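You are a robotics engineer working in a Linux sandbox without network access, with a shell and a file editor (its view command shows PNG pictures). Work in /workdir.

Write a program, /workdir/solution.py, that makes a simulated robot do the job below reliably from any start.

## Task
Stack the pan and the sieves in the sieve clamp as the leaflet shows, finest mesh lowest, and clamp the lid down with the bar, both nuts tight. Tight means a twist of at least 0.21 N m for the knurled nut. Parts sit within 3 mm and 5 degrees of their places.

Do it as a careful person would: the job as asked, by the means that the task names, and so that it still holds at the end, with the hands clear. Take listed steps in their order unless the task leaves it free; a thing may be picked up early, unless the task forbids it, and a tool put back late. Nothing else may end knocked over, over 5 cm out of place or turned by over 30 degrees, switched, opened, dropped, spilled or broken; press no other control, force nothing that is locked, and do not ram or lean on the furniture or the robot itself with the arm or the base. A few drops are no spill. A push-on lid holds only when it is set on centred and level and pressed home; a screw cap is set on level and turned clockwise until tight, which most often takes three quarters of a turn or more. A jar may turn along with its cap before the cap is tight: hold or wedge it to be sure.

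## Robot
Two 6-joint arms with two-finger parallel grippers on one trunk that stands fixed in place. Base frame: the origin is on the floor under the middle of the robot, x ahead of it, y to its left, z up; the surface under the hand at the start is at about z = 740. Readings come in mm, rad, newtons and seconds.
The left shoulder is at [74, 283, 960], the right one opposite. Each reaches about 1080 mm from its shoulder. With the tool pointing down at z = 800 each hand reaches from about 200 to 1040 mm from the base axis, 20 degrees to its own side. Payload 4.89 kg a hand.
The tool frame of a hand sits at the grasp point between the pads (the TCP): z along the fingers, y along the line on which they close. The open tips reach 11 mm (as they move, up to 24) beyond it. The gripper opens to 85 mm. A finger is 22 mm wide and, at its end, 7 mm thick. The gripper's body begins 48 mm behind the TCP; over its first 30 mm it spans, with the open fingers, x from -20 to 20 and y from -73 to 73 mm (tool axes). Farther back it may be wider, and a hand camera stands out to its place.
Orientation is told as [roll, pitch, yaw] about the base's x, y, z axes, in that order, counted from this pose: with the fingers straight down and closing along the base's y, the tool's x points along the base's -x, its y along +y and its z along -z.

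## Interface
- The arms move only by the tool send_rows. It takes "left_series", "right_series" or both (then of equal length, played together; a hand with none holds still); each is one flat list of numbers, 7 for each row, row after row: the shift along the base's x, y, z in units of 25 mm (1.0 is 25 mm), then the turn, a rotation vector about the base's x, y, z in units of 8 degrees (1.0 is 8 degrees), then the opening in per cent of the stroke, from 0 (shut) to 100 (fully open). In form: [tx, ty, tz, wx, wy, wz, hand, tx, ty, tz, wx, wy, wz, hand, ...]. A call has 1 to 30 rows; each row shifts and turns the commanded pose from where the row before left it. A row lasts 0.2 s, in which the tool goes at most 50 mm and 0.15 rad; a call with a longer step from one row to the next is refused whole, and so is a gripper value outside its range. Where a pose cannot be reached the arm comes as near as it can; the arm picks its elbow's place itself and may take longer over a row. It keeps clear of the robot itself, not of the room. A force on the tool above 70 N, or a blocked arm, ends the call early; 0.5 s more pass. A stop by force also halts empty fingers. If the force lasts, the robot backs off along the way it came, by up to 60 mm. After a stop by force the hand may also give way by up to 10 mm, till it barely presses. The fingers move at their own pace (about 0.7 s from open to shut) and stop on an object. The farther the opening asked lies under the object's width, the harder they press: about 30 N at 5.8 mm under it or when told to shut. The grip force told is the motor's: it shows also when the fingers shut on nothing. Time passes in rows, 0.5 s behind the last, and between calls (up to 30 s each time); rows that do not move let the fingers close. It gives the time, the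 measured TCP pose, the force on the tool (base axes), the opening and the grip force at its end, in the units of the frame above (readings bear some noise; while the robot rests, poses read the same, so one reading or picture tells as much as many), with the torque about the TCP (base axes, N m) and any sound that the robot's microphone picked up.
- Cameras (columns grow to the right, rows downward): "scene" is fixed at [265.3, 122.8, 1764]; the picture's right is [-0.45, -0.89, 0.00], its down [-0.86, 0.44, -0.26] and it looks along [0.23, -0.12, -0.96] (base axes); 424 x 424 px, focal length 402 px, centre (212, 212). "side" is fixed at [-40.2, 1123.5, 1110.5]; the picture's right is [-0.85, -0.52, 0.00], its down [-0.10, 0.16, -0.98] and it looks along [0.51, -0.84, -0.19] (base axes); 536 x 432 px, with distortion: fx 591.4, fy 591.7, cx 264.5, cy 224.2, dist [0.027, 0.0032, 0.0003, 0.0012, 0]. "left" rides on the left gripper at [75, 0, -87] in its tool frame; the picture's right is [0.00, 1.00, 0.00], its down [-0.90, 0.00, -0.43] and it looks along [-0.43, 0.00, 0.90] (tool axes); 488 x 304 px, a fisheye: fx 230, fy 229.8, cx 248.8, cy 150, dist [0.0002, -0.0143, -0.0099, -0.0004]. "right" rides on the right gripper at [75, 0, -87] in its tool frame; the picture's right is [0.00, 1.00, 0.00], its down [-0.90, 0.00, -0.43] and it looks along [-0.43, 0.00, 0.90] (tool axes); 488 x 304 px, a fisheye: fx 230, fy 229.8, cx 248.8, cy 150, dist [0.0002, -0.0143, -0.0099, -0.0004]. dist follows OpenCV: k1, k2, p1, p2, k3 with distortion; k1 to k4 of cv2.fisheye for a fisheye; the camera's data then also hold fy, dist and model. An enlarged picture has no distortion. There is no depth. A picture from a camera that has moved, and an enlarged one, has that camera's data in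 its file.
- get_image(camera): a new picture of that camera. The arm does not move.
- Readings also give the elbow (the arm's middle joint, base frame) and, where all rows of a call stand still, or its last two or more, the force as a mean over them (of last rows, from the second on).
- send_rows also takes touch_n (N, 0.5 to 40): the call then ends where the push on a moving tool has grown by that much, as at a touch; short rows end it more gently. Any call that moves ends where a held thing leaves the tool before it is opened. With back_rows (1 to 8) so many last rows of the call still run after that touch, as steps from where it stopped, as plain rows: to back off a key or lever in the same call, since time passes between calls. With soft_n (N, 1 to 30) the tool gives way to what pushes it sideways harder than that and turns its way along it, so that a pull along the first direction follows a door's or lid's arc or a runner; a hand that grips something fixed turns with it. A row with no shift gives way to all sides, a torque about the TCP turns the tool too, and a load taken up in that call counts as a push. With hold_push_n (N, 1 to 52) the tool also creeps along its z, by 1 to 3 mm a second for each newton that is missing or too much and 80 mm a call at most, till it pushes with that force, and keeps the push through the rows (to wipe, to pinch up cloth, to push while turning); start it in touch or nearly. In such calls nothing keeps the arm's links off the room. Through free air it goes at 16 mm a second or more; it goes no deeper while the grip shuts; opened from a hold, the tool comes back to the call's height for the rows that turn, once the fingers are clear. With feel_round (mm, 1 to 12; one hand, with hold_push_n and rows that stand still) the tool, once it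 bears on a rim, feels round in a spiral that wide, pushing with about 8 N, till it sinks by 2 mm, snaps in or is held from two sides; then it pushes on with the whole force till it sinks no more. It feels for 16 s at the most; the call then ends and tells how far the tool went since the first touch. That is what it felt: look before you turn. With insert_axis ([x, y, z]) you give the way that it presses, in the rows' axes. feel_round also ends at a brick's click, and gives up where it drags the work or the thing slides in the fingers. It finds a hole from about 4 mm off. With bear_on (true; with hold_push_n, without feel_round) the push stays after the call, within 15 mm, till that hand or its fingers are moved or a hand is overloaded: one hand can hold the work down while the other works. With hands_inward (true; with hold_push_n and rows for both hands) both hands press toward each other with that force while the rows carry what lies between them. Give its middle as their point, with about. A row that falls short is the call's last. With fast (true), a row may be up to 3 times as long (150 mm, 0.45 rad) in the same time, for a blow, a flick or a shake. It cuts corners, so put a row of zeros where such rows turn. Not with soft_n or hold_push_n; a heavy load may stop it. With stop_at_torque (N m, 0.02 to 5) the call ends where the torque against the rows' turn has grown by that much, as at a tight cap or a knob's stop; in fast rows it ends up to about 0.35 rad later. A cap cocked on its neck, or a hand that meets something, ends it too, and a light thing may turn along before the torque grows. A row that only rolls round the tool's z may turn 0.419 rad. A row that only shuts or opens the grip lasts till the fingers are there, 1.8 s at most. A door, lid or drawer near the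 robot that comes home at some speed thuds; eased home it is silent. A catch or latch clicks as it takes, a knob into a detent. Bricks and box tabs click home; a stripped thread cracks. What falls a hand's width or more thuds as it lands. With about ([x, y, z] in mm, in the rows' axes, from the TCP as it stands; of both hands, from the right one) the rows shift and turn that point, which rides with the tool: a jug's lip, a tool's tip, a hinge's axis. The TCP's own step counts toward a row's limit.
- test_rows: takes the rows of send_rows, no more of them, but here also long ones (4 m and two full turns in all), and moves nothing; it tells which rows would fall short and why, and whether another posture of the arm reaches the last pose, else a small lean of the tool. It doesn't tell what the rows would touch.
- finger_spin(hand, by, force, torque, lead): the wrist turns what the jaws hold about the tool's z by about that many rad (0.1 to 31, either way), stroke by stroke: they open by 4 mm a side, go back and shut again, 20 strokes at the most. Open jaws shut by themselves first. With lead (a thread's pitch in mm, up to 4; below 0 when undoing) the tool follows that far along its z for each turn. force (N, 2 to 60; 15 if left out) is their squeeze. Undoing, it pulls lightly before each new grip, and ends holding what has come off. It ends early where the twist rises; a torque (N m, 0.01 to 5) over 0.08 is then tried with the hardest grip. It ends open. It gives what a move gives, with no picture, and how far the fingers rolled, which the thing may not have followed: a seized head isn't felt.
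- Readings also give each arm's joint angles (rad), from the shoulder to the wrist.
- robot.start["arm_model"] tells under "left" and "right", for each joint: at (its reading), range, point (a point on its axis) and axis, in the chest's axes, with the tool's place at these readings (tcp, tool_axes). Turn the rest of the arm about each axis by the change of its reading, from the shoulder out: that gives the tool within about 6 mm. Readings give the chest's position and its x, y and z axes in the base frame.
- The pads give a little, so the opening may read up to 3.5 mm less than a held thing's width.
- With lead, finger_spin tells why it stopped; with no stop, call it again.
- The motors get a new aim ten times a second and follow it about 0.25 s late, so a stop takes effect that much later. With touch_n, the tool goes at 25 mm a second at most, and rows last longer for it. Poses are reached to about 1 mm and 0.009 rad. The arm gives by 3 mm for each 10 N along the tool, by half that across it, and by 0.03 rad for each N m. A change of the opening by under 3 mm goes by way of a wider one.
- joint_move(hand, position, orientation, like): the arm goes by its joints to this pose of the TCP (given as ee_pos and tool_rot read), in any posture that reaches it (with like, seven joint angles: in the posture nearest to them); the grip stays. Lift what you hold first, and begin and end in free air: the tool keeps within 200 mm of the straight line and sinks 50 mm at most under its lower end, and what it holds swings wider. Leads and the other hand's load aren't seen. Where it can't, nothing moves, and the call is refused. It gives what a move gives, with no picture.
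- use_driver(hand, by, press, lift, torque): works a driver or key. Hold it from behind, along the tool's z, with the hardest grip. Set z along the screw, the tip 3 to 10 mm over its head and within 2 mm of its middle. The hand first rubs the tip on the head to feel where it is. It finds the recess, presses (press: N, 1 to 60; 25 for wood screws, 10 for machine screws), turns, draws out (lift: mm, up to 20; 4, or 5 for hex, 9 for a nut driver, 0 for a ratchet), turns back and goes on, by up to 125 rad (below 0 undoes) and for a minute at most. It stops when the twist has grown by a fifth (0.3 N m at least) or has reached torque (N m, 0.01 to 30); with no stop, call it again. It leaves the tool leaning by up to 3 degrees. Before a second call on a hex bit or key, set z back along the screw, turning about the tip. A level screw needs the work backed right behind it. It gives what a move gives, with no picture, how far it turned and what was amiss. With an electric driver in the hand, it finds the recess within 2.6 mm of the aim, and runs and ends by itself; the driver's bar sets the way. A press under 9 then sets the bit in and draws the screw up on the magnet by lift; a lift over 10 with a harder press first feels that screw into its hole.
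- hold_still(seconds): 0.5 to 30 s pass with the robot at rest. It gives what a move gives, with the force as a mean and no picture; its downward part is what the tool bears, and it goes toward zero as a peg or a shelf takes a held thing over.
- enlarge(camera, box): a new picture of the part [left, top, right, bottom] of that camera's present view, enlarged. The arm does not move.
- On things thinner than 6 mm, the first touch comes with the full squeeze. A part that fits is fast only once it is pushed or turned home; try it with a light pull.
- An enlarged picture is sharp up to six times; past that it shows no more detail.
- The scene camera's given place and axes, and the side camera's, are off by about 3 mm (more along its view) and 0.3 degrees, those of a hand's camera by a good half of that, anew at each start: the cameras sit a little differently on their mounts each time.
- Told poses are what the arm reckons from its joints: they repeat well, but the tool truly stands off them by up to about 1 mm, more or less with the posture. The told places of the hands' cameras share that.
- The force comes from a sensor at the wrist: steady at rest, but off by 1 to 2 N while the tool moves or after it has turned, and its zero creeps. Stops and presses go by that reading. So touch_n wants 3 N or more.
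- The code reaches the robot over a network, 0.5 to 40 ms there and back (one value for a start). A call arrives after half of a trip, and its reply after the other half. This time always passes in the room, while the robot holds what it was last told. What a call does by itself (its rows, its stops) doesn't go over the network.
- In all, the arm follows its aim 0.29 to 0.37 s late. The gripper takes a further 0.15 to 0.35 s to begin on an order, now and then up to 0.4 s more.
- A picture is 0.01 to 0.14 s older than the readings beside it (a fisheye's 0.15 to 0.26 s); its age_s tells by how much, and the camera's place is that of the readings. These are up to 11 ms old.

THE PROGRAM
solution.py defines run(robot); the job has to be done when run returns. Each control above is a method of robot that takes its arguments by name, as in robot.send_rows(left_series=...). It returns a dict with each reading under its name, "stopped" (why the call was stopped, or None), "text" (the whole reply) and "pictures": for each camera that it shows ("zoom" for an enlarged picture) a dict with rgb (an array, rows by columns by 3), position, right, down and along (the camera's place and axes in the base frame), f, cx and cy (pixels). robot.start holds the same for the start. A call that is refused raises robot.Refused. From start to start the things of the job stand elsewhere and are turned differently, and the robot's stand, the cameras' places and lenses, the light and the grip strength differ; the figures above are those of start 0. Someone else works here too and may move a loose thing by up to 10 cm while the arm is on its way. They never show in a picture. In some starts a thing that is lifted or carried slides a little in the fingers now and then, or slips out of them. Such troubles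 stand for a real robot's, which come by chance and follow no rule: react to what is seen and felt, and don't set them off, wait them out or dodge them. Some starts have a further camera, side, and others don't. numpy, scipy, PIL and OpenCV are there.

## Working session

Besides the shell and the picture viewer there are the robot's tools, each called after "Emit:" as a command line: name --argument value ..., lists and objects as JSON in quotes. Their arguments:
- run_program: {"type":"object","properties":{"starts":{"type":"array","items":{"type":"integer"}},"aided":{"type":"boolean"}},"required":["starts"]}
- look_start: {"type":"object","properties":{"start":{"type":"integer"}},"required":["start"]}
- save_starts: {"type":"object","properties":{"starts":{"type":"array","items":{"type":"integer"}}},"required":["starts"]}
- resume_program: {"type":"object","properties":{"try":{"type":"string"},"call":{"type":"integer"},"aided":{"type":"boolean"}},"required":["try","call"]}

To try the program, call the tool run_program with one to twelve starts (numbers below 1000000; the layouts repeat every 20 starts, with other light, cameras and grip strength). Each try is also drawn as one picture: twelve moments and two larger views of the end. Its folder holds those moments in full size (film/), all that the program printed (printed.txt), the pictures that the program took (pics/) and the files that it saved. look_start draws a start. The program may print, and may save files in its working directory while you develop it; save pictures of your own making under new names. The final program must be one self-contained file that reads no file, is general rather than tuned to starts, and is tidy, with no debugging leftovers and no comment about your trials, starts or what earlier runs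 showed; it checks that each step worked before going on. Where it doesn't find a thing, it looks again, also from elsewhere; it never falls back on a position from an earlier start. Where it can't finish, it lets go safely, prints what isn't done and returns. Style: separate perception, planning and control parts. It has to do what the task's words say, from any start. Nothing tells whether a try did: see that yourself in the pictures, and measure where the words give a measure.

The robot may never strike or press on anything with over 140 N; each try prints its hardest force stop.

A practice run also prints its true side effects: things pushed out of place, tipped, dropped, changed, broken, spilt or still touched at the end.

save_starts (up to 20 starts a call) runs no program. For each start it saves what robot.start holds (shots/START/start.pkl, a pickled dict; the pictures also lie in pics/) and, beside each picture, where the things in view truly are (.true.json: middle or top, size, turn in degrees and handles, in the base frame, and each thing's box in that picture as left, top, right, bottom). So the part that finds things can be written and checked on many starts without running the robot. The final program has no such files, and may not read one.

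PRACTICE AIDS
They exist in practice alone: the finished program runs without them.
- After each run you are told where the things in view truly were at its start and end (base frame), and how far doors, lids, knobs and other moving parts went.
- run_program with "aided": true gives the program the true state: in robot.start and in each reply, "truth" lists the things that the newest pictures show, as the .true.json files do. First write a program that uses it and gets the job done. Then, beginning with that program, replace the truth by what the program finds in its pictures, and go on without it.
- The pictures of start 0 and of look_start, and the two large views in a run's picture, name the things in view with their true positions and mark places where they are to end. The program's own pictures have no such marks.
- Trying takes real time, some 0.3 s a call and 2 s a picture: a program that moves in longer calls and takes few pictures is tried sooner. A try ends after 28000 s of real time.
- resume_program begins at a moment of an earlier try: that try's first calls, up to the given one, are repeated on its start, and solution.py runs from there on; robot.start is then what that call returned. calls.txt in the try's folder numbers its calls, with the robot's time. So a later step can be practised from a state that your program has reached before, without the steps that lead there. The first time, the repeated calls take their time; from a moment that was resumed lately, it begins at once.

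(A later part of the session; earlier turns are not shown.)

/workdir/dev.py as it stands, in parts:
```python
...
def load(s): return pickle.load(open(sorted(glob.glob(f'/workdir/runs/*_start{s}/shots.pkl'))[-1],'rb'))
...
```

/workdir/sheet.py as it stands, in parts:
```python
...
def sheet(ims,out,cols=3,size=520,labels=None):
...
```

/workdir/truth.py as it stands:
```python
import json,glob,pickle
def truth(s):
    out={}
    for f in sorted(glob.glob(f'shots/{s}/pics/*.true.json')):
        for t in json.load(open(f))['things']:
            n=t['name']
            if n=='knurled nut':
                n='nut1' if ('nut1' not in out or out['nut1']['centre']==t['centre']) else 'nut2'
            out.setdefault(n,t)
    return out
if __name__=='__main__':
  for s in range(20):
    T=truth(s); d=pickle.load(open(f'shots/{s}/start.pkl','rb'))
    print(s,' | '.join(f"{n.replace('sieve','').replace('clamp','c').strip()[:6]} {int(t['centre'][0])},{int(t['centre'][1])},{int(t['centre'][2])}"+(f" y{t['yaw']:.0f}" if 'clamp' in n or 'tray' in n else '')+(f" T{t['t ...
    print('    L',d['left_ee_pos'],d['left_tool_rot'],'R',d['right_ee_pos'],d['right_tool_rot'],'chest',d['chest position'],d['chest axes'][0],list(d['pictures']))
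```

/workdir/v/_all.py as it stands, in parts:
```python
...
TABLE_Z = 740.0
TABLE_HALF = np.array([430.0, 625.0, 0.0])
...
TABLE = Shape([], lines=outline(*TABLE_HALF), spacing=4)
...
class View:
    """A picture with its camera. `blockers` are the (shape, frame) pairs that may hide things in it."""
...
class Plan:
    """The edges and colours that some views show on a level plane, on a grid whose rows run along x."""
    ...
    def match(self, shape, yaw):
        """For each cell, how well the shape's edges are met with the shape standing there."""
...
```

```bash
cd /workdir && cat src/50_planning.py
```

```text
# ======================================================================================
# Planning
# ======================================================================================

class Bench:
    """What is known of the table, which stands in a corner of the room, and of the things on it."""

    def __init__(self, table):
        self.table = table
        self.leaflet = None
        self.frames = {}    # the loose things whose places are known
        self.surveyed = {}  # those known only from the scene camera, as it saw them
        self.stacked = []   # the parts that are in the clamp
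        self.setbacks = 0   # in the step that is under way
        self.rng = np.random.default_rng(0)

    def whim(self):
        """A random merit that grows with the setbacks, so that a step is not tried again in the same way."""
        return 3 * self.setbacks * self.rng.normal()

    def note(self, name, frame):
        """Enter a place measured from near by. It also tells how far the scene camera is off there."""
        seen = self.surveyed.pop(name, None)
        if seen and frame.tilt < TOPPLED_TILT:
            error = (frame.p - seen.p) * [1, 1, 0]
            self.frames.update({other: place.shifted(error) for other, place in self.surveyed.items()})
        self.frames[name] = frame

    def seat(self, name):
        return self.frames["clamp"] @ SEATS[name]

    def is_seated(self, name):
        """Whether a part lies on its seat; a nut may be anywhere along the thread."""
        error = self.seat(name).inverse() @ self.frames[name]
        if name in NUTS:
            return np.linalg.norm(error.p + UP * NUT_TRAVEL / 2) < 8 and error.tilt < 8 * DEG
        turned = 0 if name == "lid" else abs(wrap(error.yaw, np.pi))
        return np.linalg.norm(error.p) < 3 and max(error.tilt, turned) < 4.5 * DEG

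    def ground(self, point):
        """The height of the table under a point, or of the tray or the clamp's plate that lies there."""
        for name in ("clamp", *TRAYS):
            frame, floor = self.frames.get(name), KINDS[name].shape.solids[0]
            if frame and (np.abs(frame.to_local(point)[:2]) < floor.size).all():
                return frame.p[2] + floor.z1
        return TABLE_Z

    def rod_tip(self, point):
        """The shape and the frame of the tip of the rod that is nearer to this point."""
        side = np.sign(self.frames["clamp"].to_local(point)[0]) or 1
        shape = ROD_TIP_IN_BAR if "bar" in self.stacked else ROD_TIP
        return shape, self.frames["clamp"] @ Frame.upright(side * ROD_X, 0, ROD_HEIGHT)

    def taken_places(self):
        return [frame.p for name, frame in self.frames.items() if name not in TRAYS]

    def loaded_clamp(self):
        """The clamp's shape with what is in it."""
        load = [replace(solid, z0=solid.z0 + SEATS[name].p[2], z1=solid.z1 + SEATS[name].p[2],
                        x=SEATS[name].p[0]) for name in self.stacked for solid in KINDS[name].shape.solids]
        return replace(CLAMP, solids=CLAMP.solids + load)

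    def shape(self, name):
        return self.loaded_clamp() if name == "clamp" else KINDS[name].shape

    def blockers(self, but):
        """The tall things that may hide others in a picture."""
        tall = [(LEAFLET, self.leaflet)] if self.leaflet else []
        if "clamp" in self.frames and but != "clamp":
            tall.append((self.loaded_clamp(), self.frames["clamp"]))
        return tall

    def obstacles(self, but=()):
        """(solid, frame, weight): a distance from the solid counts that many times."""
        far, side, _ = TABLE_HALF
        found = [(Solid((far, side), -40, 0), self.table, 8),
                 (Solid((168, 600), 0, 800), Frame.upright(0, 0, 0), 2),    # the robot's stand
                 (Solid((500, 3000), -740, 2000, x=far + 490), self.table, 1),
                 (Solid((3000, 500), -740, 2000, y=-side - 497), self.table, 1)]
        if self.leaflet:
            found.append((LEAFLET_BULK, self.leaflet, 0.7))
        else:
            found.append((Solid((120, side), 0, 270, x=far - 120), self.table, 1))
        if "clamp" not in self.frames:
            found.append((Solid((far - 110, side), 0, 215, x=110), self.table, 1))
        for name, frame in self.frames.items():
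            if name in TRAYS:
                floor, *rims = TRAY.solids
                found += [(floor, frame, 8)] + [(rim, frame, 1) for rim in rims]
            elif name not in but:
                found += [(solid, frame, 1) for solid in self.shape(name).solids]
        return found

    def travel_obstacles(self):
        """The obstacles, and the layer over the table in which a loose thing may lie unnoticed."""
        return self.obstacles() + [(Solid(TABLE_HALF[:2], 0, 36), self.table, 2)]

    def free_spots(self, kind):
        """Points of the bare table with room for a thing of this kind and the fingers round it."""
        room = kind.radius + 45
        axes = (np.arange(-half + room, half - room, 30) for half in TABLE_HALF[:2])
        spots = self.table.to_world([(x, y, 0) for x, y in itertools.product(*axes)])
        gaps = [solid.distance(frame.to_local(spots)) for solid, frame, _ in self.obstacles()[1:]]
        return spots[np.min(gaps, 0) > room]


def gripper_balls(opening):
    """Balls (x, y, z, radius) that fill the gripper, in its own frame."""
    tip, pad = -tip_reach(opening), opening / 2
    balls = [(0, 0, 85, 38), (0, 0, 125, 40), (0, 0, 165, 40), (0, 0, 205, 42),
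             (-81, 0, 100, 22), (-52, 0, 110, 18), (38, 0, 100, 22)]
    for side in (-1, 1):
        balls += [(x, side * (pad + 3.5), tip + 3.5, 3.5) for x in (-8, 0, 8)]
        balls += [(x, side * (pad + 6.5), tip + z, 7) for x in (-4.5, 4.5) for z in (13, 24, 35)]
        balls += [(0, side * (pad + 16), tip + 52, 15), (0, side * 60, 58, 16), (0, side * 55, 82, 18)]
        balls += [(x, side * (pad / 2 + 10), tip + 62, 13) for x in (-8, 8)]
    return np.array(balls, float)


def closing_balls(kind):
    """Balls that fill what the gripper sweeps as it shuts on a thing, and a margin inside its pads."""
    shut = gripper_balls(kind.width)
    inside = shut - np.outer(np.sign(shut[:, 1]), [0, 7, 0, 0])
    return np.vstack([gripper_balls(kind.opening), shut, inside[inside[:, 3] < 4]])


def load_balls(kind, hold):
    """Balls that stand for a held thing."""
    points = hold.to_world(kind.shape.edges(-UP * 1e4)[0][::4])
    return np.column_stack([points, np.full(len(points), 5.0)])


class Arm:
    """The kinematics of one arm, with its elbow up."""
    STRETCH_MARGIN, FOLD_LIMIT, ROLL_LIMIT = 8.0, 2.75, 2.95

    def __init__(self, model, chest):
        base, shoulder, _, elbow, first, second, _ = chest.to_world(model["point"])
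        to_tcp, across = chest.to_world(model["tcp"]) - second, chest.R @ model["axis"][1]
        self.base = base
        self.shoulder_offset, self.forearm_offset, self.tool_offset = ([shoulder, first, second] - base) @ across
        self.upper = np.linalg.norm(np.cross(elbow - shoulder, across))
        self.fore = np.linalg.norm(np.cross(first - elbow, across))
        self.wrist = abs(to_tcp @ chest.R @ model["axis"][5])
        self.tool = np.sqrt(to_tcp @ to_tcp - self.wrist ** 2)
        self.neighbour = []     # the other arm at rest, as obstacles

    def azimuth(self, wrists):
        d = wrists - self.base
        reach = np.maximum(np.hypot(d[..., 0], d[..., 1]), abs(self.tool_offset))
        return np.arctan2(d[..., 1], d[..., 0]) - np.arcsin(self.tool_offset / reach)

    def unwound_yaw(self, pose):
        """The pose's yaw, in the turn in which the wrist's roll can take it."""
        azimuth = self.azimuth(pose.raised(self.tool).p)
        return azimuth + wrap(pose.yaw - azimuth)

    def posture(self, p, R):
        """For each of many poses, whether it can be reached, and balls that fill the arm from the shoulder on."""
        wrist = p + self.tool * R[:, :, 2]
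        azimuth = self.azimuth(wrist)
        radial = np.stack([np.cos(azimuth), np.sin(azimuth), 0 * azimuth], 1)
        across = np.cross(UP, radial)
        outward = unit(np.cross(across, R[:, :, 2]))
        second = wrist - self.wrist * outward
        first = second + (self.forearm_offset - self.tool_offset) * across
        out, up = ((first - self.base) * radial).sum(1), first[:, 2] - self.base[2]
        span = np.hypot(out, up)
        fold = np.arccos(np.clip((span ** 2 - self.upper ** 2 - self.fore ** 2) / (2 * self.upper * self.fore), -1, 1))
        lift = np.arctan2(up, out) + np.arctan2(self.fore * np.sin(fold), self.upper + self.fore * np.cos(fold))
        link = self.upper * (np.cos(lift)[:, None] * radial + np.sin(lift)[:, None] * UP)
        elbow = self.base + link + self.forearm_offset * across
        roll = np.arctan2((R[:, :, 1] * outward).sum(1), (R[:, :, 0] * outward).sum(1))
        reachable = ((span < self.upper + self.fore - self.STRETCH_MARGIN) & (fold < self.FOLD_LIMIT)
                     & (np.abs(roll) < self.ROLL_LIMIT) & (out > 40))
        outboard = -np.sign(self.tool_offset) * across
        balls = [(self.base + self.shoulder_offset * across + link * share, 65) for share in (0, 0.33, 0.67, 1)]
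        balls += [(elbow + (first - elbow) * share, 45) for share in np.linspace(0.15, 0.9, 6)]
        balls += [(elbow + 5 * outboard, 62), (first + 10 * outboard, 45), ((first + second) / 2, 45),
                  (second - 15 * outward, 48), (second + 45 * outward, 45), (wrist + 12 * R[:, :, 2], 48)]
        return reachable, np.stack([np.column_stack([c, np.full(len(p), r)]) for c, r in balls], 1)

    def as_obstacles(self, pose):
        """What the other arm has to keep off while this one is at a pose."""
        balls = self.posture(pose.p[None], pose.R[None])[1][0]
        links = [(Solid(radius + 20, -radius - 20, radius + 20), Frame(np.array(centre)), 1) for *centre, radius in balls[:4]]
        return links + [(Solid((45, 70), -10, 290), pose, 1)]

    def sweep(self, start, goal, stride=15.0, swing=0.15):
        """Positions and orientations along the way from one pose to another, both included."""
        a, b = (np.array([*pose.p, *lean_to(pose.axis)[:2], self.unwound_yaw(pose)]) for pose in (start, goal))
        count = int(max(np.linalg.norm((b - a)[:3]) / stride, np.linalg.norm((b - a)[3:]) / swing)) + 2
        way = np.linspace(a, b, count)
        return way[:, :3], turn(way[:, 3:] * [1, 1, 0]) @ turn(way[:, 3:] * UP)


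class Planner:
    """Judges poses and ways for one arm, with the gripper and its load given as balls."""
    AMPLE, OUT_OF_REACH, SHOULDER_RADIUS = 30.0, -1e4, 92.0

    def __init__(self, arm, body, obstacles):
        self.arm, self.body, self.obstacles = arm, body, obstacles + arm.neighbour

    def clearances(self, p, R):
        """The room round the arm at each pose, up to what is ample; far below zero out of reach."""
        reachable, arm = self.arm.posture(p, R)
        if not reachable.all():
            return np.where(reachable, 0.0, self.OUT_OF_REACH)
        hand = p[:, None] + self.body[:, :3] @ R.transpose(0, 2, 1)
        room = np.full(len(p), self.AMPLE)
        for joint in (self.arm.base, arm[:, :1, :3]):
            gaps = np.linalg.norm(hand - joint, axis=2) - self.body[:, 3] - self.SHOULDER_RADIUS
            room = np.minimum(room, gaps.min(1))
        centres = np.concatenate([hand, arm[..., :3]], 1)
        radii = np.concatenate([self.body[:, 3], arm[0, :, 3]])
        middles = centres.mean(0)
        extents = np.linalg.norm(centres - middles, axis=2).max(0) + radii
        for solid, frame, weight in self.obstacles:
            near = (solid.distance(frame.to_local(middles)) - extents) * weight < self.AMPLE
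            if near.any():
                gaps = solid.distance(frame.to_local(centres[:, near])) - radii[near]
                room = np.minimum(room, weight * gaps.min(1))
        return room

    def clearance(self, start, goal=None):
        """The least room at a pose, or on the straight way between two."""
        return self.clearances(*self.arm.sweep(start, goal or start)).min()

    def detours(self, pose):
        """Poses over this one, and nearer to or farther from the arm's base, by which it may be left or reached."""
        inward = unit((self.arm.base - pose.p) * [1, 1, 0])
        heights = [pose.p[2]] + [z for z in TABLE_Z + np.array([120, 180, 235, 275, 320]) if z > pose.p[2] + 15]
        poses = [pose.shifted(UP * (z - pose.p[2]) + inward * pull) for z in heights for pull in (0, 90, 220, -140)]
        return poses + [via.levelled() for via in poses if pose.tilt > 0.1]

    def route(self, start, goal):
        """The corners of a short and roomy way from start to goal, or None."""
        rooms = [self.clearance(start), self.clearance(goal)]
        least = min([5.0] + [room for room in rooms if room > self.OUT_OF_REACH]) - 1
        if rooms[1] < 0:
            return None

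        def cost(a, b):
            p, R = self.arm.sweep(a, b)
            room = self.clearances(p[1:], R[1:])
            if room.min() < least:
                return np.inf
            return np.linalg.norm(b.p - a.p) + 0.5 * ((self.AMPLE - room) ** 2).sum()

        exits = [(cost(start, via) if i else 0, via) for i, via in enumerate(self.detours(start))]
        entries = [(cost(via, goal) if i else 0, via) for i, via in enumerate(self.detours(goal))]
        pairs = [(out + into, np.linalg.norm(b.p - a.p), a, b) for out, a in exits for into, b in entries]
        best, corners = np.inf, None
        for ends, distance, a, b in sorted(pairs, key=lambda pair: pair[0] + pair[1]):
            if ends + distance >= best:
                break
            total = ends + cost(a, b)
            if total < best:
                best, corners = total, [a, b, goal]
        return corners


APPROACH = 45.0         # the height of the straight way in to a grasp or down to the table
DRAG_OVERLAP = 10.0     # by which the fingers are narrower than a part that they press on
STEEPEST_GRASP, STEEPEST_RELEASE = 49 * DEG, 56 * DEG


def approach_to(pose):
    """The pose from which the hand goes straight along its fingers to this one."""
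    return pose.raised(APPROACH / pose.axis[2])


def grasp_holds(kind, lean=0.0, depth=None):
    """The frames that a thing may have in the hand, the hand leaning about the pads' line."""
    depth, aside = (depth or kind.grip_depths[0]) - 6 * abs(np.sin(lean)), -5.6 * np.sin(lean)
    if np.cos(lean) < 0:    # it lies on its top, and only a corner of each pad gets down beside it
        depth, aside = 4.2, 10.6 * np.sin(lean)
    grasp = Frame(-UP * depth, turn([0, lean, 0])) @ Frame.upright(aside, 0, tip_reach(kind.width))
    yaws = (0, np.pi) if kind.period else np.arange(36) * 10 * DEG
    return [grasp.inverse().spun(yaw) for yaw in yaws]


def entry_over(bench, name, pose):
    """The pose over a placing pose at which the part clears the rods."""
    gap = 35 if name in NUTS else 14
    return pose.shifted(UP * (ROD_HEIGHT + gap + KINDS[name].height - SEATS[name].p[2]))


def best_placing(bench, arm, name, hold):
    """(clearance, pose) of the hand that puts a part, held like this, on its seat; None if it can't."""
    kind = KINDS[name]
    if hold.tilt > (kind.tilt_noise if name in NUTS else 16 * DEG):
        return None
    body = np.vstack([gripper_balls(kind.width), gripper_balls(kind.opening)])
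    obstacles = bench.obstacles(but=[name, "clamp"])
    if kind is SIEVE_KIND:
        obstacles += [(solid, bench.frames["clamp"], 1) for solid in RODS]
    planner = Planner(arm, body, obstacles)
    options = []
    for yaw in (0, np.pi) if kind in (SIEVE_KIND, BAR_KIND) else np.arange(8) * np.pi / 4:
        pose = bench.seat(name).spun(yaw) @ hold.inverse()
        room = planner.clearance(entry_over(bench, name, pose), pose)
        twist = abs(arm.unwound_yaw(pose) - arm.azimuth(pose.p))
        if room > 6:
            options.append((room - twist, pose))
    return max(options, key=lambda option: option[0], default=None)


def best_grasp(bench, arm, name, avoid=()):
    """(merit, hold) of the arm's best grasp of a loose part, or None.

    A grasp from which the part can go straight to its seat is worth more than any other.
    A toppled part is taken aslant, so that it can be set down a quarter turn nearer to upright.
    Grasps within 25 degrees of the poses to avoid are passed over.
    """
    kind, frame = KINDS[name], bench.frames[name]
    planner = Planner(arm, closing_balls(kind), bench.obstacles(but=[name]))
    leans = np.array([0, 10, 20, 30]) * DEG
    if frame.tilt > TOPPLED_TILT:
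        leans = frame.tilt + np.array([-45, -30, 30]) * DEG
    for lean in leans:
        options = []
        for hold, shallow in ((hold, depth != kind.grip_depths[0]) for depth in kind.grip_depths
                              for way in {lean, -lean} for hold in grasp_holds(kind, way, depth)):
            pose = frame @ hold.inverse()
            if pose.tilt > STEEPEST_GRASP or any(abs(wrap(pose.yaw - other.yaw, np.pi)) < 25 * DEG for other in avoid):
                continue
            room = planner.clearance(approach_to(pose), pose)
            if room > 0.5 and planner.clearance(pose, pose.shifted(UP * APPROACH)) > 0:
                twist = abs(arm.unwound_yaw(pose) - arm.azimuth(pose.p))
                hides_labels = kind is SIEVE_KIND and abs(wrap(hold.yaw, np.pi)) < 25 * DEG
                merit = 3 * min(room, 12) - twist - 20 * hides_labels - 15 * shallow + bench.whim()
                placing = best_placing(bench, arm, name, hold) if room > 1.5 else None
                options.append((merit + (50 + min(placing[0], 20) if placing else 0), hold))
        if options:
            merit, hold = max(options, key=lambda option: option[0])
            return merit - 100 * lean, hold
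    return None


def best_drag(bench, arm, name, arms):
    """(pose, shift) by which the fingertips, pressed on a part, slide it to where it can be grasped."""
    kind, frame = KINDS[name], bench.frames[name]
    obstacles, opening = bench.obstacles(but=[name]), kind.width - DRAG_OVERLAP
    planner = Planner(arm, gripper_balls(opening), obstacles)
    top = frame.raised(max(solid.z1 for solid in kind.shape.solids) + tip_reach(opening))
    poses = [top.spun(hold.yaw).levelled() for hold in grasp_holds(kind)]
    flanks = load_balls(kind, frame.raised(3))[:, :3]

    def gap(shift):
        return min(weight * solid.distance(place.to_local(flanks + shift)).min() for solid, place, weight in obstacles)

    trial, least = copy.copy(bench), min(gap(0) - 0.5, 3)
    for distance in (20, 35, 55, 80):
        options = []
        for shift in ring(distance, 0, 16):
            if all(gap(share * shift) > least for share in np.linspace(0, 1, distance // 3)):
                trial.frames = {**bench.frames, name: frame.shifted(shift)}
                grasps = [grasp[0] for other in arms if (grasp := best_grasp(trial, other, name))]
                room, pose = max(((min(planner.clearance(pose.raised(APPROACH), pose),
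                                       planner.clearance(pose, pose.shifted(shift))), pose) for pose in poses),
                                 key=lambda option: option[0])
                if max(grasps, default=0) > 20 and room > 1:
                    options.append((max(grasps), pose, shift))
        if options:
            return max(options, key=lambda option: option[0])[1:]
    return None


def viewpoint(bench, arm, point):
    """A roomy pose from which the hand's camera looks obliquely at this point, or None."""
    planner = Planner(arm, gripper_balls(FULL_OPENING), bench.obstacles())
    options = []
    for height, back, twist in itertools.product((100, 170, 240), (70, 130), np.arange(-3, 4) * 0.7):
        yaw = arm.azimuth(point) + twist
        pose = Frame.upright(*(point + UP * height - back * heading(yaw)), yaw)
        eye = pose.to_world(CAMERA_PLACE)
        hidden = sum(shape.hides(frame.to_local(point + ring(40, 0, 12)), frame.to_local(eye), 0).mean()
                     for shape, frame in bench.blockers(but=None))
        room = planner.clearance(pose)
        if room > 8 and back < height + 20:
            options.append((room - 0.1 * (height + back) - 2 * abs(twist) - 100 * hidden + bench.whim(), pose))
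    return max(options, key=lambda option: option[0], default=(0, None))[1]


def resting_pose(bench, arm, name, hold, arms):
    """The pose in which the hand sets a held part on the bare table, as near to upright as it can."""
    kind, obstacles = KINDS[name], bench.obstacles(but=[name])
    planner = Planner(arm, gripper_balls(kind.opening), obstacles)
    takers = [Planner(other, gripper_balls(FULL_OPENING), obstacles) for other in arms]
    handy = bench.frames["clamp"].p - [180, 0, 0] if "clamp" in bench.frames else bench.table.p
    spots = sorted(bench.free_spots(kind), key=lambda spot: np.linalg.norm(spot - handy) + 5 * bench.whim())
    rests = [(tilt, height) for tilt, height in kind.rests
             if abs(hold.tilt - tilt) < STEEPEST_RELEASE and abs(wrap(tilt, np.pi / 2)) < DEG]   # not on a slant
    for (tilt, height), spot in itertools.product(rests, spots):
        if all(taker.clearance(Frame.upright(*(spot + UP * 120))) > 20 for taker in takers):
            for twist in (0, 0.8, -0.8, 1.6, -1.6):
                R = turn(UP * (arm.azimuth(spot) + twist)) @ turn(unit(lean_to(hold.axis)) * (tilt - hold.tilt))
                pose = Frame(spot + UP * height - R @ hold.p, R)
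                if min(planner.clearance(end, pose) for end in (pose.shifted(UP * APPROACH), approach_to(pose))) > 3:
                    return pose
    return None
```

```bash
cd /workdir && cat src/70_job.py
```

```text
# ======================================================================================
# Control: the job
# ======================================================================================

ATTEMPTS = 8
SNUG_TORQUE = 0.25
TIGHT_TORQUES = (0.4, 0.4, 0.35, 0.3)   # N m, stroke by stroke: a weak grip slips before the first is reached


class Job:
    def __init__(self, robot):
        self.robot = robot
        self.hands = [Hand(robot, side) for side in ("left", "right")]
        self.arms = [hand.arm for hand in self.hands]
        for hand, other in zip(self.hands, self.hands[::-1]):
            hand.arm.neighbour = other.arm.as_obstacles(other.rest)
        self.calibrated = [hand for hand in self.hands if hand.calibrate()]
        self.bench = Bench(find_table([View(robot.start["pictures"][camera]) for camera in ("scene", "left", "right")]))
        self.overview = []          # the scene camera's latest views
        self.doubted = {"clamp"}    # things that are to be looked for anew
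        self.misleading = []        # places at which the scene camera showed what was not there
        self.failed_grasps = []
        self.tight = set()

    # ---- Moving about ----

    def bring(self, hand, goal):
        """Take a hand to a pose, with the other one out of the way."""
        for other in self.hands:
            if other is not hand:
                self.park(other)
        hand.travel(goal, self.bench.travel_obstacles())

    def park(self, hand):
        if not hand.is_at(hand.rest):
            hand.travel(hand.rest, self.bench.travel_obstacles())

    # ---- Finding things ----

    def survey(self):
        """Find all loose things anew, by the scene camera with the arms out of its way."""
        bench = self.bench
        for hand in self.hands:
            self.park(hand)
        whole = View(self.robot.get_image(camera="scene")["pictures"]["scene"])
        bench.leaflet = find_leaflet(whole, bench.table) or bench.leaflet
        tile = whole.size // 3 + 8
        corners = itertools.product(*(np.linspace(0, room, 3).astype(int) for room in whole.size - tile))
        boxes = [[int(side) for side in (*corner, *(corner + tile))] for corner in corners]
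        self.overview = [View(self.robot.enlarge(camera="scene", box=box)["pictures"]["zoom"]) for box in boxes]
        bench.frames = {} if "clamp" in self.doubted else {"clamp": bench.frames["clamp"]}
        sought = self.missing()
        self.take_in(self.overview, self.misleading)
        bench.surveyed = {name: bench.frames[name] for name in sought if name in bench.frames}
        self.doubted.clear()

    def missing(self):
        elsewhere = [*self.bench.frames, *self.bench.stacked, *(hand.load for hand in self.hands)]
        return [name for name in KINDS if name not in elsewhere]

    def take_in(self, views, barred=()):
        """Note where the views show things whose places are not known, the clamp first."""
        bench, own = self.bench, [list(view.blockers) for view in views]
        for names in (["clamp"], list(KINDS)):
            for view, blockers in zip(views, own):
                view.blockers = blockers + bench.blockers(but=None)
            wanted = [name for name in self.missing() if name in names]
            bench.frames.update(find_things(wanted, views, bench.table, [*bench.taken_places(), *barred]))

    def search_table(self, name):
        """Look for a thing that the scene camera does not show, from over the table."""
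        for x, y in itertools.product((-260, -20), (-400, -130, 130, 400)):
            pose = Frame.upright(*self.bench.table.to_world([x, y, 290]))
            for hand in self.hands[::1 if pose.p[1] > 0 else -1]:
                if Planner(hand.arm, hand.body(), self.bench.obstacles()).clearance(pose) > 15:
                    self.bring(hand, pose)
                    self.take_in([hand.look(pose.p + [70, 0, -290], 280)])
                    break
            if name in self.bench.frames:
                return
        raise self.not_there(name)

    def search_likely(self, name):
        """Look for a missing part in the clamp, and where the scene camera shows its colour."""
        bench = self.bench
        blots = find_blots(name, self.overview, bench.table, bench.taken_places()) if KINDS[name].toppled else []
        for frame in (bench.seat(name), *blots):
            bench.frames[name] = frame
            try:
                return self.inspect(name)
            except Setback:
                del bench.frames[name]
                self.doubted.discard(name)

    def ensure_known(self, name):
        if self.doubted & {"clamp", name}:
            self.survey()
        for wanted, look in (("clamp", self.search_table), (name, self.search_likely), (name, self.search_table)):
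            if wanted in self.missing():
                look(wanted)

    def not_there(self, name):
        self.doubted.add(name)
        if name in self.bench.surveyed:
            self.misleading.append(self.bench.surveyed[name].p)
        return Setback(f"the {name} is not where it was looked for")

    def refit(self, name, view, spread):
        """Measure a thing that is within the spread of where it is thought to be."""
        frame = self.bench.frames[name]
        spread[5] *= bool(KINDS[name].period or frame.tilt > TOPPLED_TILT)
        fit = fit_shape(self.bench.shape(name), frame, [view], spread)
        if name in PARTS:
            fit = lifted_onto(self.bench.ground, KINDS[name].shape, fit, view.camera.p)
        self.accept(name, fit, view)

    def accept(self, name, fit, view):
        """Note a thing's measured place, if the fit is a good one."""
        bench, kind = self.bench, KINDS[name]
        if not fit.good(0.55 if name == "clamp" else 0.65):
            raise self.not_there(name)
        frame = fit.frame.unrolled(8 * DEG * (name == "bar")).levelled(kind.tilt_noise)
        bench.note(name, turned_to_labels(frame, view) if kind is SIEVE_KIND else frame)

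    def inspect(self, name):
        """Measure a loose part from near by, if possible with the hand that is to take it."""
        bench, kind = self.bench, KINDS[name]
        for hand in [hand for _, hand, _ in self.grasps(name)] + self.hands:
            pose = viewpoint(bench, hand.arm, bench.frames[name].p)
            if pose:
                self.bring(hand, pose)
                hand.set_opening(FULL_OPENING)
                if hand not in self.calibrated and hand.calibrate():
                    self.calibrated.append(hand)
                view = hand.look(bench.frames[name].p, kind.radius + 35, bench.blockers(but=name))
                fit = fit_part(kind, bench.frames[name], view, bench.ground)
                on_seat = np.linalg.norm(fit.frame.p - bench.seat(name).raised(6).p) < 14
                if not on_seat and not has_colour(name, fit.frame, [view]):
                    raise self.not_there(name)
                return self.accept(name, fit, view)
        raise Setback(f"the {name} is out of reach")

    # ---- Picking up and setting down ----

    def grasps(self, name):
        """(merit, hand, hold) for each hand that can take a part, the best first."""
        options = []
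        for hand in self.hands:
            grasp = best_grasp(self.bench, hand.arm, name, self.failed_grasps)
            if grasp:
                options.append((grasp[0] + 8 * (not hand.is_at(hand.rest)), hand, grasp[1]))
        return sorted(options, key=lambda option: -option[0])

    def drag(self, name):
        """Slide a part that has no room round it to where it has."""
        bench, kind = self.bench, KINDS[name]
        self.failed_grasps = []
        if bench.frames[name].p[2] > TABLE_Z + 45 or bench.frames[name].tilt > TOPPLED_TILT:
            raise Setback(f"the {name} can be neither grasped nor slid as it lies")
        for hand in self.hands:
            plan = best_drag(bench, hand.arm, name, self.arms)
            if plan:
                pose, shift = plan
                hand.set_opening(kind.width - DRAG_OVERLAP)
                self.bring(hand, pose.raised(APPROACH))
                hand.feel(-UP * (APPROACH + 6), 4)
                hand.press(6, shift)
                hand.go(hand.pose.raised(APPROACH), stride=15)
                bench.frames[name] = bench.frames[name].shifted(shift)
                return
        raise Setback(f"there is no room for the fingers round the {name}")

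    def hover(self, name):
        """Take the best hand over a part. Returns the hand and the hold that it is to have."""
        bench, kind = self.bench, KINDS[name]
        self.inspect(name)
        for _ in range(4):
            if not (grasps := self.grasps(name)):
                self.drag(name)
                self.inspect(name)
                continue
            _, hand, hold = grasps[0]
            hand.set_opening(kind.opening)
            self.bring(hand, approach_to(bench.frames[name] @ hold.inverse()))
            view = hand.look(bench.frames[name].p, kind.radius + 8, bench.blockers(but=name))
            self.refit(name, view, leeway(xy=3, z=4, tilt=0.04, yaw=0.03))
            if abs(wrap((bench.frames[name] @ hold.inverse()).yaw - hand.pose.yaw)) < 5 * DEG:
                return hand, hold
        raise Setback(f"no grasp of the {name} was found")

    def pick(self, name):
        """Take up a loose part and measure how it lies in the hand. Returns that hand."""
        bench, kind = self.bench, KINDS[name]
        hand, hold = self.hover(name)
        grasp = bench.frames[name] @ hold.inverse()
        hand.go(grasp.raised(APPROACH - 10))
        hand.feel(grasp.p - hand.pose.p, 5)
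        if np.linalg.norm(grasp.p - hand.pose.p) > 2.5:
            self.failed_grasps.append(grasp)
            raise Setback(f"the fingers did not get down round the {name}")
        hand.set_opening(0)
        if abs(hand.width - kind.width) > 4.5:
            raise Setback(f"the fingers did not close on the {name}")
        hand.load, hand.hold = name, hold
        del bench.frames[name]
        self.failed_grasps = []
        hand.go(hand.pose.shifted(UP * APPROACH), stride=12)
        self.measure_hold(hand)
        return hand

    def measure_hold(self, hand, view=None):
        """Find how the held part lies in the hand now. The pads leave it free only in their own plane."""
        kind = KINDS[hand.load]
        view = (view or hand.look(hand.held.p, kind.radius + 6)).within(hand.pose)
        for slide, swing in ((3, 0.05), (12, 0.4)):
            spread = np.array([slide, 1, slide, 0, swing, 0.01 * bool(kind.period)])
            fit = fit_shape(kind.shape, hand.hold, [view], spread)
            if fit.good(0.75):
                hold = fit.frame.levelled(kind.tilt_noise)
                hand.hold = turned_to_labels(hold, view) if kind is SIEVE_KIND else hold
                return
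        raise Setback(f"the {hand.load} cannot be made out in the hand")

    def release(self, hand):
        """Open the fingers round the held part and draw them up clear of it."""
        hand.set_opening(KINDS[hand.load].opening)
        hand.go(approach_to(hand.pose), stride=15)

    def set_aside(self, hand):
        """Set the held part on the bare table, from where it can be taken up better."""
        bench, name = self.bench, hand.load
        pose = resting_pose(bench, hand.arm, name, hand.hold, self.arms)
        if pose is None:
            raise Setback(f"there is no free place for the {name}")
        self.bring(hand, pose.shifted(UP * APPROACH))
        hand.feel(-UP * (APPROACH + 8), 4)
        if hand.pose.p[2] > pose.p[2] + 10:
            self.doubted.add(name)
            raise Setback(f"something lies where the {name} was to be set down")
        bench.frames[name] = pose @ hand.hold
        self.release(hand)

    # ---- Putting parts into the clamp ----

    def placing(self, hand):
        option = best_placing(self.bench, hand.arm, hand.load, hand.hold)
        if option is None:
            raise Setback(f"the {hand.load} cannot be put in as it is held")
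        return option[1]

    def doubt_stack(self, trouble):
        """A setback that may lie with the topmost part in the clamp, which is therefore seen to again."""
        del self.bench.stacked[-1:]
        return Setback(trouble)

    def check_clamp(self, hand):
        """Measure the clamp from above: by its plate, then more finely by the tip of the nearer rod."""
        bench = self.bench
        held, (_, tip) = [(KINDS[hand.load].shape, hand.held)], bench.rod_tip(hand.eye)
        view = hand.look(np.vstack([bench.frames["clamp"].p + ring(95, 0, 8), tip.p]), 20, held)
        self.refit("clamp", view, leeway(xy=14, yaw=0.06))
        offset = sight(*bench.rod_tip(hand.eye), view)
        if offset is not None:
            bench.frames["clamp"] = bench.frames["clamp"].shifted(offset)

    def sight_seat(self, hand):
        """How far the held part's seat is off its expected place. The hold is measured in the same picture."""
        bench, name, kind = self.bench, hand.load, KINDS[hand.load]
        if name in NUTS or name == "bar":
            shape, mark, radius = *bench.rod_tip(bench.seat(name).p if name in NUTS else hand.eye), 12
        elif name == "pan":
            shape, mark, radius = CLAMP, bench.frames["clamp"], 50
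        else:
            shape, mark, radius = SIEVE, bench.seat(bench.stacked[-1]), 40
        view = hand.look(np.vstack([mark.p + ring(radius, 0, 8), hand.held.p + ring(kind.radius - 6, 0, 8)]), 8)
        self.measure_hold(hand, view)
        view.blockers.append((kind.shape, hand.held))
        offset = sight(shape, mark, view)
        if offset is None:
            raise self.doubt_stack(f"the seat of the {name} cannot be made out")
        if shape is SIEVE:   # the play is used to keep the stack on the clamp's axis
            offset -= unit(offset) * min(np.linalg.norm(offset), NEST_PLAY)
        return offset

    def insert(self, hand):
        """Put the held part on its seat, still holding it."""
        bench, name = self.bench, hand.load
        aside = np.zeros(3)
        entry = entry_over(bench, name, self.placing(hand))
        if name == "bar":   # it would hide the rods from the camera
            aside = entry.R[:, 1] * 32 * np.sign(entry.R[:, 1] @ (hand.arm.base - entry.p))
        self.bring(hand, entry.shifted(aside))
        self.check_clamp(hand)
        drop = ROD_HEIGHT - BAR_TOP + 12 if name == "bar" else NEST_DEPTH
        for _ in range(3):
            entry = entry_over(bench, name, self.placing(hand)).shifted(aside)
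            over = self.placing(hand).shifted(aside + UP * (drop + (14 if name == "bar" else 33)))
            hand.go(*([entry, over] if hand.pose.p[2] > over.p[2] + 10 else [over]))
            offset = self.sight_seat(hand)
            pose = self.placing(hand).shifted(offset)
            hand.go(pose.shifted(UP * (drop + 12)), pose.shifted(UP * (drop + 3)), stride=15)
            hand.feel(-UP * (drop + 5), 5)
            hand.press(8)
            if hand.pose.p[2] - pose.p[2] > 2.5:
                hand.press(8, feel_round=2.5)
            if -5 < hand.pose.p[2] - pose.p[2] < 2.5:
                return
            hand.go(hand.pose.shifted(UP * (drop + 6)), stride=12)
        raise self.doubt_stack(f"the {name} does not come to rest at the height of its seat")

    def check_seated(self, hand, name):
        """Look whether a part that was let go sits where it should; if it doesn't, it is loose again."""
        bench = self.bench
        bench.frames[name] = bench.seat(name)
        self.refit(name, hand.look(bench.seat(name).p, KINDS[name].radius + 8), leeway(xy=5, z=6, tilt=0.12, yaw=0.03))
        if not bench.is_seated(name):
            raise Setback(f"the {name} sits askew")

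    def fetch(self, name):
        """Get a part into a hand in a way that suits its seat. Returns that hand."""
        hand = next((hand for hand in self.hands if hand.load), None)
        for _ in range(6):
            hand = hand or self.pick(name)
            if best_placing(self.bench, hand.arm, name, hand.hold):
                return hand
            self.set_aside(hand)
            hand = None
        raise Setback(f"the {name} could not be taken in a way that suits its seat")

    def install(self, name):
        bench = self.bench
        for hand in self.hands:
            if hand.load not in (None, name):
                self.set_aside(hand)
        self.ensure_known(name)
        if not (name in bench.frames and bench.is_seated(name)):
            hand = self.fetch(name)
            self.insert(hand)
            if name in NUTS:
                self.run_down(hand, name)
            else:
                self.release(hand)
                self.check_seated(hand, name)
        bench.frames.pop(name, None)
        bench.stacked.append(name)

    def stack_up_to(self, name):
        while name not in self.bench.stacked:
            self.install(PARTS[len(self.bench.stacked)])

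    # ---- The nuts ----

    def find_nut(self, hand, name):
        """From over a nut on its rod, measure it. Returns its frame and its height over the bar."""
        middle = self.bench.seat(name).raised(-NUT_TRAVEL / 2)
        fit = fit_shape(NUT, middle, [hand.look(middle.p, 32)], leeway(xy=4, z=NUT_TRAVEL))
        if not fit.good():
            raise self.not_there(name)
        return fit.frame, fit.frame.p[2] - middle.p[2] + NUT_TRAVEL / 2

    def run_down(self, hand, name):
        """Screw a nut from the rod's tip to just over the bar."""
        over = hand.pose.raised(APPROACH - NUT_TRAVEL)
        hand.spin((NUT_TRAVEL - 0.3) / THREAD_PITCH * 2 * np.pi)
        hand.go(hand.pose.raised(APPROACH), over, stride=15)
        self.find_nut(hand, name)

    def tighten(self, name):
        bench = self.bench
        self.tight.discard(name)
        hold = grasp_holds(NUT_KIND)[0]
        options = [(placing[0] + 20 * (not hand.is_at(hand.rest)), placing[1], hand) for hand in self.hands
                   if (placing := best_placing(bench, hand.arm, name, hold))]
        if not options:
            raise Setback(f"the {name} is out of reach")
        _, pose, hand = max(options, key=lambda option: option[0])
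        hand.set_opening(NUT_KIND.opening)
        self.bring(hand, pose.raised(APPROACH - 8))
        nut, gap = self.find_nut(hand, name)
        grasp = nut @ (bench.seat(name).inverse() @ pose)
        hand.go(grasp.raised(20))
        hand.feel(grasp.p - hand.pose.p, 5)
        hand.spin((gap + 1.5) / THREAD_PITCH * 2 * np.pi, SNUG_TORQUE)
        tight = any(hand.twist(grasp.p, torque) for torque in TIGHT_TORQUES)
        hand.go(hand.pose.raised(APPROACH), stride=15)
        _, gap = self.find_nut(hand, name)
        if not tight or gap > 2.5:
            raise Setback(f"the {name} is not tight on the bar")
        self.tight.add(name)

    # ---- The whole ----

    def back_off(self):
        """After a setback, get the hands free of whatever they touch."""
        for hand in self.hands:
            if not hand.is_at(hand.rest):
                if not hand.load and hand.opening < hand.width - 3:
                    hand.set_opening(min(hand.width + 10, FULL_OPENING))
                hand.go(hand.pose.shifted(UP * 25), stride=12)
        self.doubted.update(name for name in self.missing() if name in PARTS)

    def persist(self, step, name):
        """Do a step, and do it again after a setback."""
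        for attempt in range(ATTEMPTS):
            self.bench.setbacks = attempt
            try:
                if attempt:
                    self.back_off()
                return step(name)
            except (Setback, self.robot.Refused) as setback:
                print(f"{name}: {setback}")
        raise Setback(f"gave up on the {name}")

    def work(self):
        for name in PARTS:
            self.persist(self.stack_up_to, name)
        for name in NUTS[::-1] * 2:     # in turn and twice, since each nut eases or loads the other
            self.persist(self.tighten, name)

    def leave(self, side):
        """Set down what a hand still holds, and take it away from the work."""
        hand = next(hand for hand in self.hands if hand.side == side)
        if hand.load:
            self.set_aside(hand)
        self.park(hand)

    def undone(self):
        return ([f"the {name} is not in the clamp" for name in PARTS if name not in self.bench.stacked]
                + [f"the {name} is not tight" for name in NUTS if name not in self.tight])


def run(robot):
    job = Job(robot)
    for step, arguments in ((job.work, ()), (job.persist, (job.leave, "left")), (job.persist, (job.leave, "right"))):
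        try:
            step(*arguments)
        except Setback as setback:
            print(setback)
    print("Not done: " + "; ".join(job.undone()) if job.undone() else "Done.")
```

```bash
cd /workdir && cat sheet.py && cat > ex/t6.py <<'E'
exec(open('dev.py').read())
ims=[];labs=[]
for k in (161,162,165,171,175,183,190,197):
    p=pickle.load(open(f'shots/{k}/start.pkl','rb'))['pictures']['scene']
    ims.append(p['rgb']);labs.append(str(k))
sheet(ims,'v/a.png',4,424,labs)
E
python3 ex/t6.py
```

```text
import sys,pickle,cv2,numpy as np
def sheet(ims,out,cols=3,size=520,labels=None):
    t=[]
    for i,im in enumerate(ims):
        h,w=im.shape[:2]; k=size/max(h,w); im=cv2.resize(im,(int(w*k),int(h*k)),interpolation=cv2.INTER_CUBIC if k>1 else cv2.INTER_AREA)
        c=np.zeros((size,size,3),np.uint8); c[:im.shape[0],:im.shape[1]]=im
        if labels: cv2.putText(c,str(labels[i]),(4,16),0,0.55,(255,0,255),2)
        t.append(c)
    while len(t)%cols: t.append(np.zeros_like(t[0]))
    cv2.imwrite(out,np.vstack([np.hstack(t[i:i+cols]) for i in range(0,len(t),cols)])[:,:,::-1])
if __name__=='__main__':
    S=pickle.load(open(sys.argv[1]+'/shots.pkl','rb')); idx=eval(sys.argv[2]) if len(sys.argv)>2 else range(len(S))
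    sheet([S[i]['rgb'] for i in idx],'v/a.png',int(sys.argv[3]) if len(sys.argv)>3 else 3,int(sys.argv[4]) if len(sys.argv)>4 else 520,[f"{i} {S[i]['tag']}" for i in idx])
```

View /workdir/v/a.png

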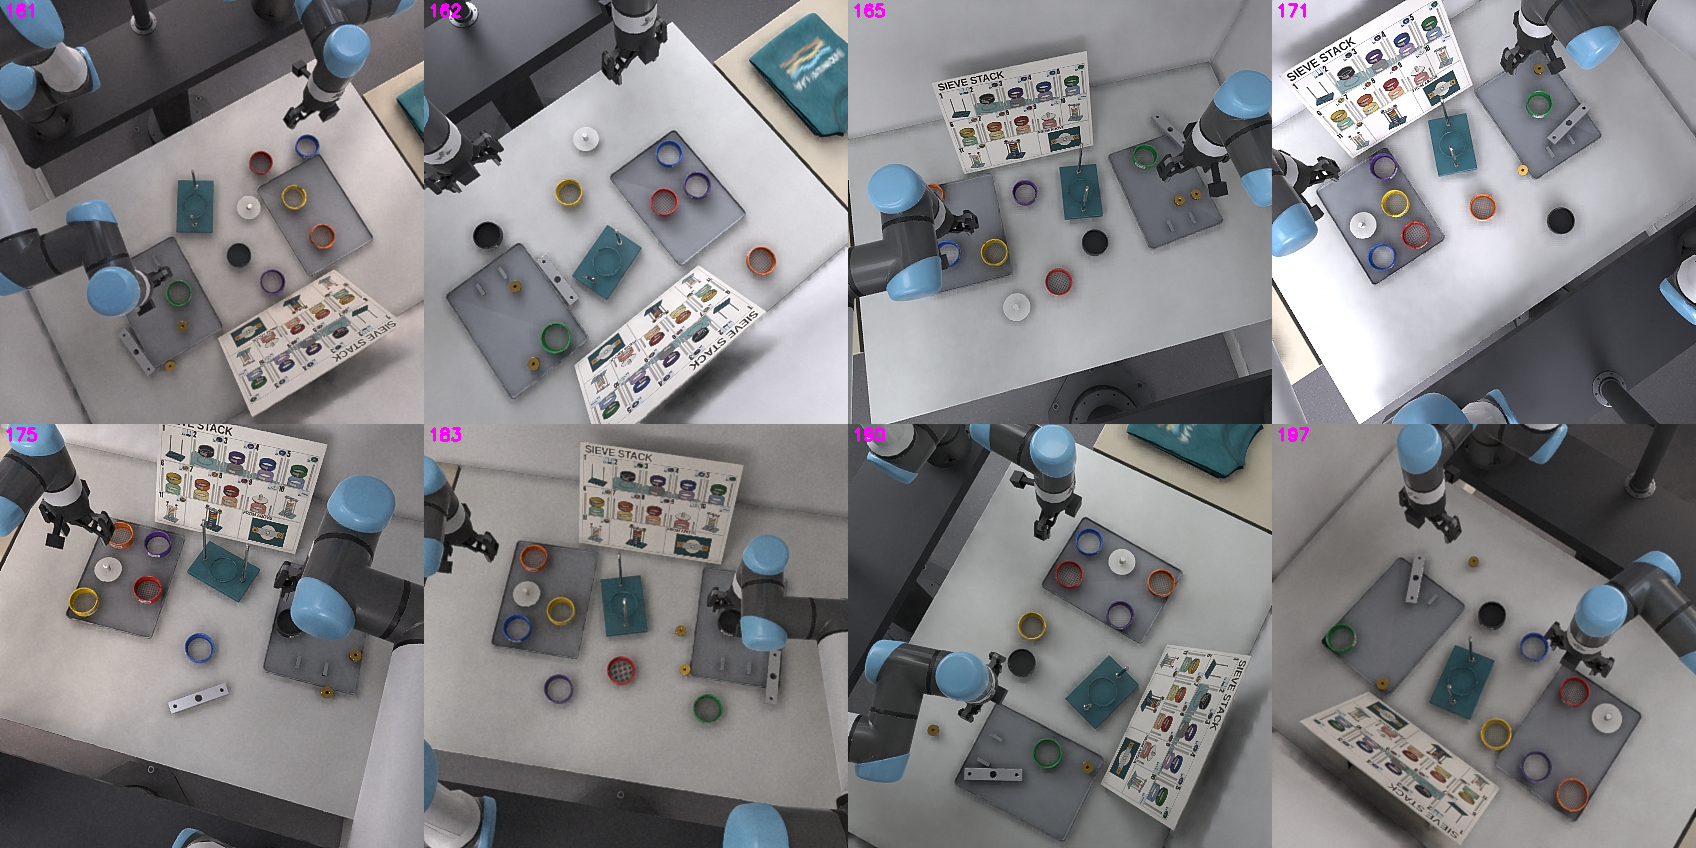

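```bash
cd /workdir && cat > ex/t4.py <<'E'
exec(open('dev.py').read())
from multiprocessing import Pool
cv2.setNumThreads(1)
T={0:(668,48),1:(720,-100),2:(720,-100),3:(668,-4),4:(620,48),5:(720,-4),6:(668,48),7:(668,-52),8:(668,-50),9:(668,48),10:(668,0),11:(620,0),12:(620,-100),13:(668,-52),14:(668,-52),15:(668,-150),16:(668,-150),17:(620,-52),18:(668,-52),19:(668,-52)}
def ft(views):
    area=(100,-1100),(1400,1100),TABLE_Z,4.0
    plan=Plan(views,*area)
    bright=(Plan(views[:1],*area).colours.mean(2)>-0.55)
    step=np.repeat([-1,1],5)/5
    front=np.correlate(bright.mean(1),step,'same')
    front[:5]=0
    i=front[:100].argmax()
    row=i+int(TABLE_HALF[0]/plan.cell)
    sc=plan.match(TABLE,0)[row-2:row+3]
    a,j=np.unravel_index(sc.argmax(),sc.shape)
    s=sc.max(0).copy(); best=s[j]; s[max(j-8,0):j+9]=-1
    return plan.points[row-2+a,j],front[i],best,s.max()
def one(s):
    out=[]
    S=load(100+s)
    sets=[[S[4]],[S[4],S[1],S[3]]]+[[pickle.load(open(f'shots/{k}/start.pkl','rb'))['pictures'][c] for c in ('scene','left','right')] for k in (s,160+(s or 20),180+(s or 20))]
    for pics in sets:
        p,f,b,b2=ft([View(p) for p in pics])
        out.append(f"{p[0]-T[s][0]:4.0f},{p[1]-T[s][1]:4.0f} {f:.2f} {b:.2f}/{b2:.2f}")
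    return f'{s:2d} '+' | '.join(out)
print('\n'.join(Pool(2).map(one,range(20))))
E
time python3 ex/t4.py
```

```text
 0    0,   0 0.25 0.30/0.24 |    0,   4 0.25 0.38/0.23 |   -4,   0 0.26 0.37/0.26 |  -68,   0 0.26 0.37/0.27 |   -4,   0 0.10 0.32/0.21
 1    0,   0 0.15 0.40/0.30 |    0,   0 0.15 0.44/0.28 |    0,  -8 0.27 0.43/0.30 |    0,   0 0.25 0.35/0.28 |   -4,   0 0.24 0.44/0.33
 2    0,  -4 0.41 0.57/0.43 |    0,  -4 0.41 0.47/0.30 |    0,   0 0.31 0.32/0.25 |   -4,   0 0.18 0.37/0.22 |    8,   0 0.20 0.42/0.25
 3   -4,   0 0.22 0.40/0.30 |   -4,   4 0.22 0.38/0.25 |   -8,   0 0.24 0.38/0.25 |  -72,   0 0.28 0.33/0.24 |    4,   0 0.23 0.39/0.29
 4    4,   4 0.29 0.36/0.28 |    0,   4 0.29 0.38/0.27 |  -24,  -4 0.23 0.41/0.24 |   -4,   0 0.22 0.32/0.18 |  -12,   0 0.22 0.31/0.20
 5   -4,  -4 0.17 0.28/0.25 |   -4,   0 0.17 0.33/0.20 |    0,   0 0.14 0.40/0.24 |    4,   0 0.22 0.40/0.28 | -124,   4 0.13 0.28/0.13
 6    0,   0 0.21 0.22/0.20 |    0,   0 0.21 0.33/0.20 |    0,   4 0.18 0.30/0.19 |    8,   0 0.14 0.36/0.21 |   -8,   0 0.15 0.28/0.19
 7   -8,  -8 0.29 0.53/0.33 |   -8,  -4 0.29 0.47/0.29 |   -4,   0 0.23 0.35/0.24 |    0,   0 0.30 0.38/0.27 |   -8,   0 0.23 0.40/0.28
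 8  -72,   6 0.22 0.39/0.25 |  -72,   6 0.22 0.37/0.24 |    0,   2 0.19 0.39/0.28 |   -8,  -2 0.23 0.41/0.28 |    4,   2 0.24 0.41/0.29
 9    0,  -8 0.22 0.38/0.29 |    0,   0 0.22 0.41/0.25 |   -4,   0 0.28 0.41/0.27 |   -4,   0 0.21 0.40/0.24 |   -8,   4 0.27 0.40/0.27
10    0,   0 0.23 0.43/0.30 |    0,   0 0.23 0.42/0.28 |    0,  -4 0.23 0.39/0.28 |    0,  -4 0.24 0.42/0.25 |  -80,   0 0.18 0.29/0.17
11    0,  -4 0.21 0.34/0.24 |    0,  -4 0.21 0.37/0.21 |    0,   0 0.25 0.38/0.29 |    0,   0 0.25 0.41/0.29 |    4,  -4 0.22 0.36/0.28
12   -8,   4 0.28 0.42/0.32 |   -8,   0 0.28 0.39/0.23 |   -4,   0 0.26 0.40/0.27 |    4,  -4 0.19 0.36/0.25 |    0,  -4 0.30 0.40/0.29
13   -4,   0 0.29 0.34/0.26 |   -4,   0 0.29 0.41/0.28 |  -84,   0 0.25 0.30/0.23 |    0,   0 0.26 0.35/0.25 |   -8,   0 0.31 0.33/0.24
14   -4,  -4 0.33 0.37/0.28 |   -4,  -4 0.33 0.36/0.24 |    0,   0 0.25 0.40/0.28 |    4,   0 0.21 0.36/0.27 |   -8,   0 0.24 0.45/0.31
15    8, -10 0.19 0.38/0.27 |    8,  -6 0.19 0.33/0.21 |   -4,   2 0.21 0.38/0.27 |    0,  -2 0.25 0.37/0.24 |    0,  -2 0.24 0.43/0.33
16    0,  -2 0.24 0.40/0.33 |    0,  -2 0.24 0.38/0.23 |    0,  10 0.20 0.35/0.27 |    8,  -2 0.28 0.35/0.27 |   -4,   6 0.34 0.38/0.28
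17   -8, -16 0.20 0.28/0.24 |   -8,   0 0.20 0.31/0.23 |    4,  -4 0.30 0.37/0.23 |    0,   0 0.25 0.34/0.24 |  -32,   0 0.16 0.29/0.16
18    4,  -4 0.30 0.47/0.35 |    4,   0 0.30 0.40/0.28 |    4,   0 0.18 0.33/0.19 |    0,   0 0.24 0.32/0.23 |   -8,  -4 0.20 0.37/0.23
19    4,   0 0.33 0.29/0.23 |    4,   0 0.33 0.37/0.23 |    8,   0 0.22 0.33/0.21 |    0,   4 0.29 0.32/0.24 |    4,   0 0.24 0.35/0.24
real	0m10.350s
user	0m16.153s
sys	0m1.827s
```

```bash
cd /workdir && cat > ex/t6.py <<'E'
exec(open('dev.py').read())
ims=[];labs=[]
for k in (180,163,185,190,13,108,4,197):
    p=pickle.load(open(f'shots/{k}/start.pkl','rb'))['pictures']['scene'] if k!=108 else load(108)[4]
    plan=Plan([View(p)],(0,-800),(800,800),TABLE_Z,4.0)
    im=np.clip(np.exp(plan.colours)*160,0,255).astype('u1')
    ims.append(im);labs.append(str(k))
sheet(ims,'v/a.png',4,424,labs)
E
python3 ex/t6.py
```

```text
(no output)
```

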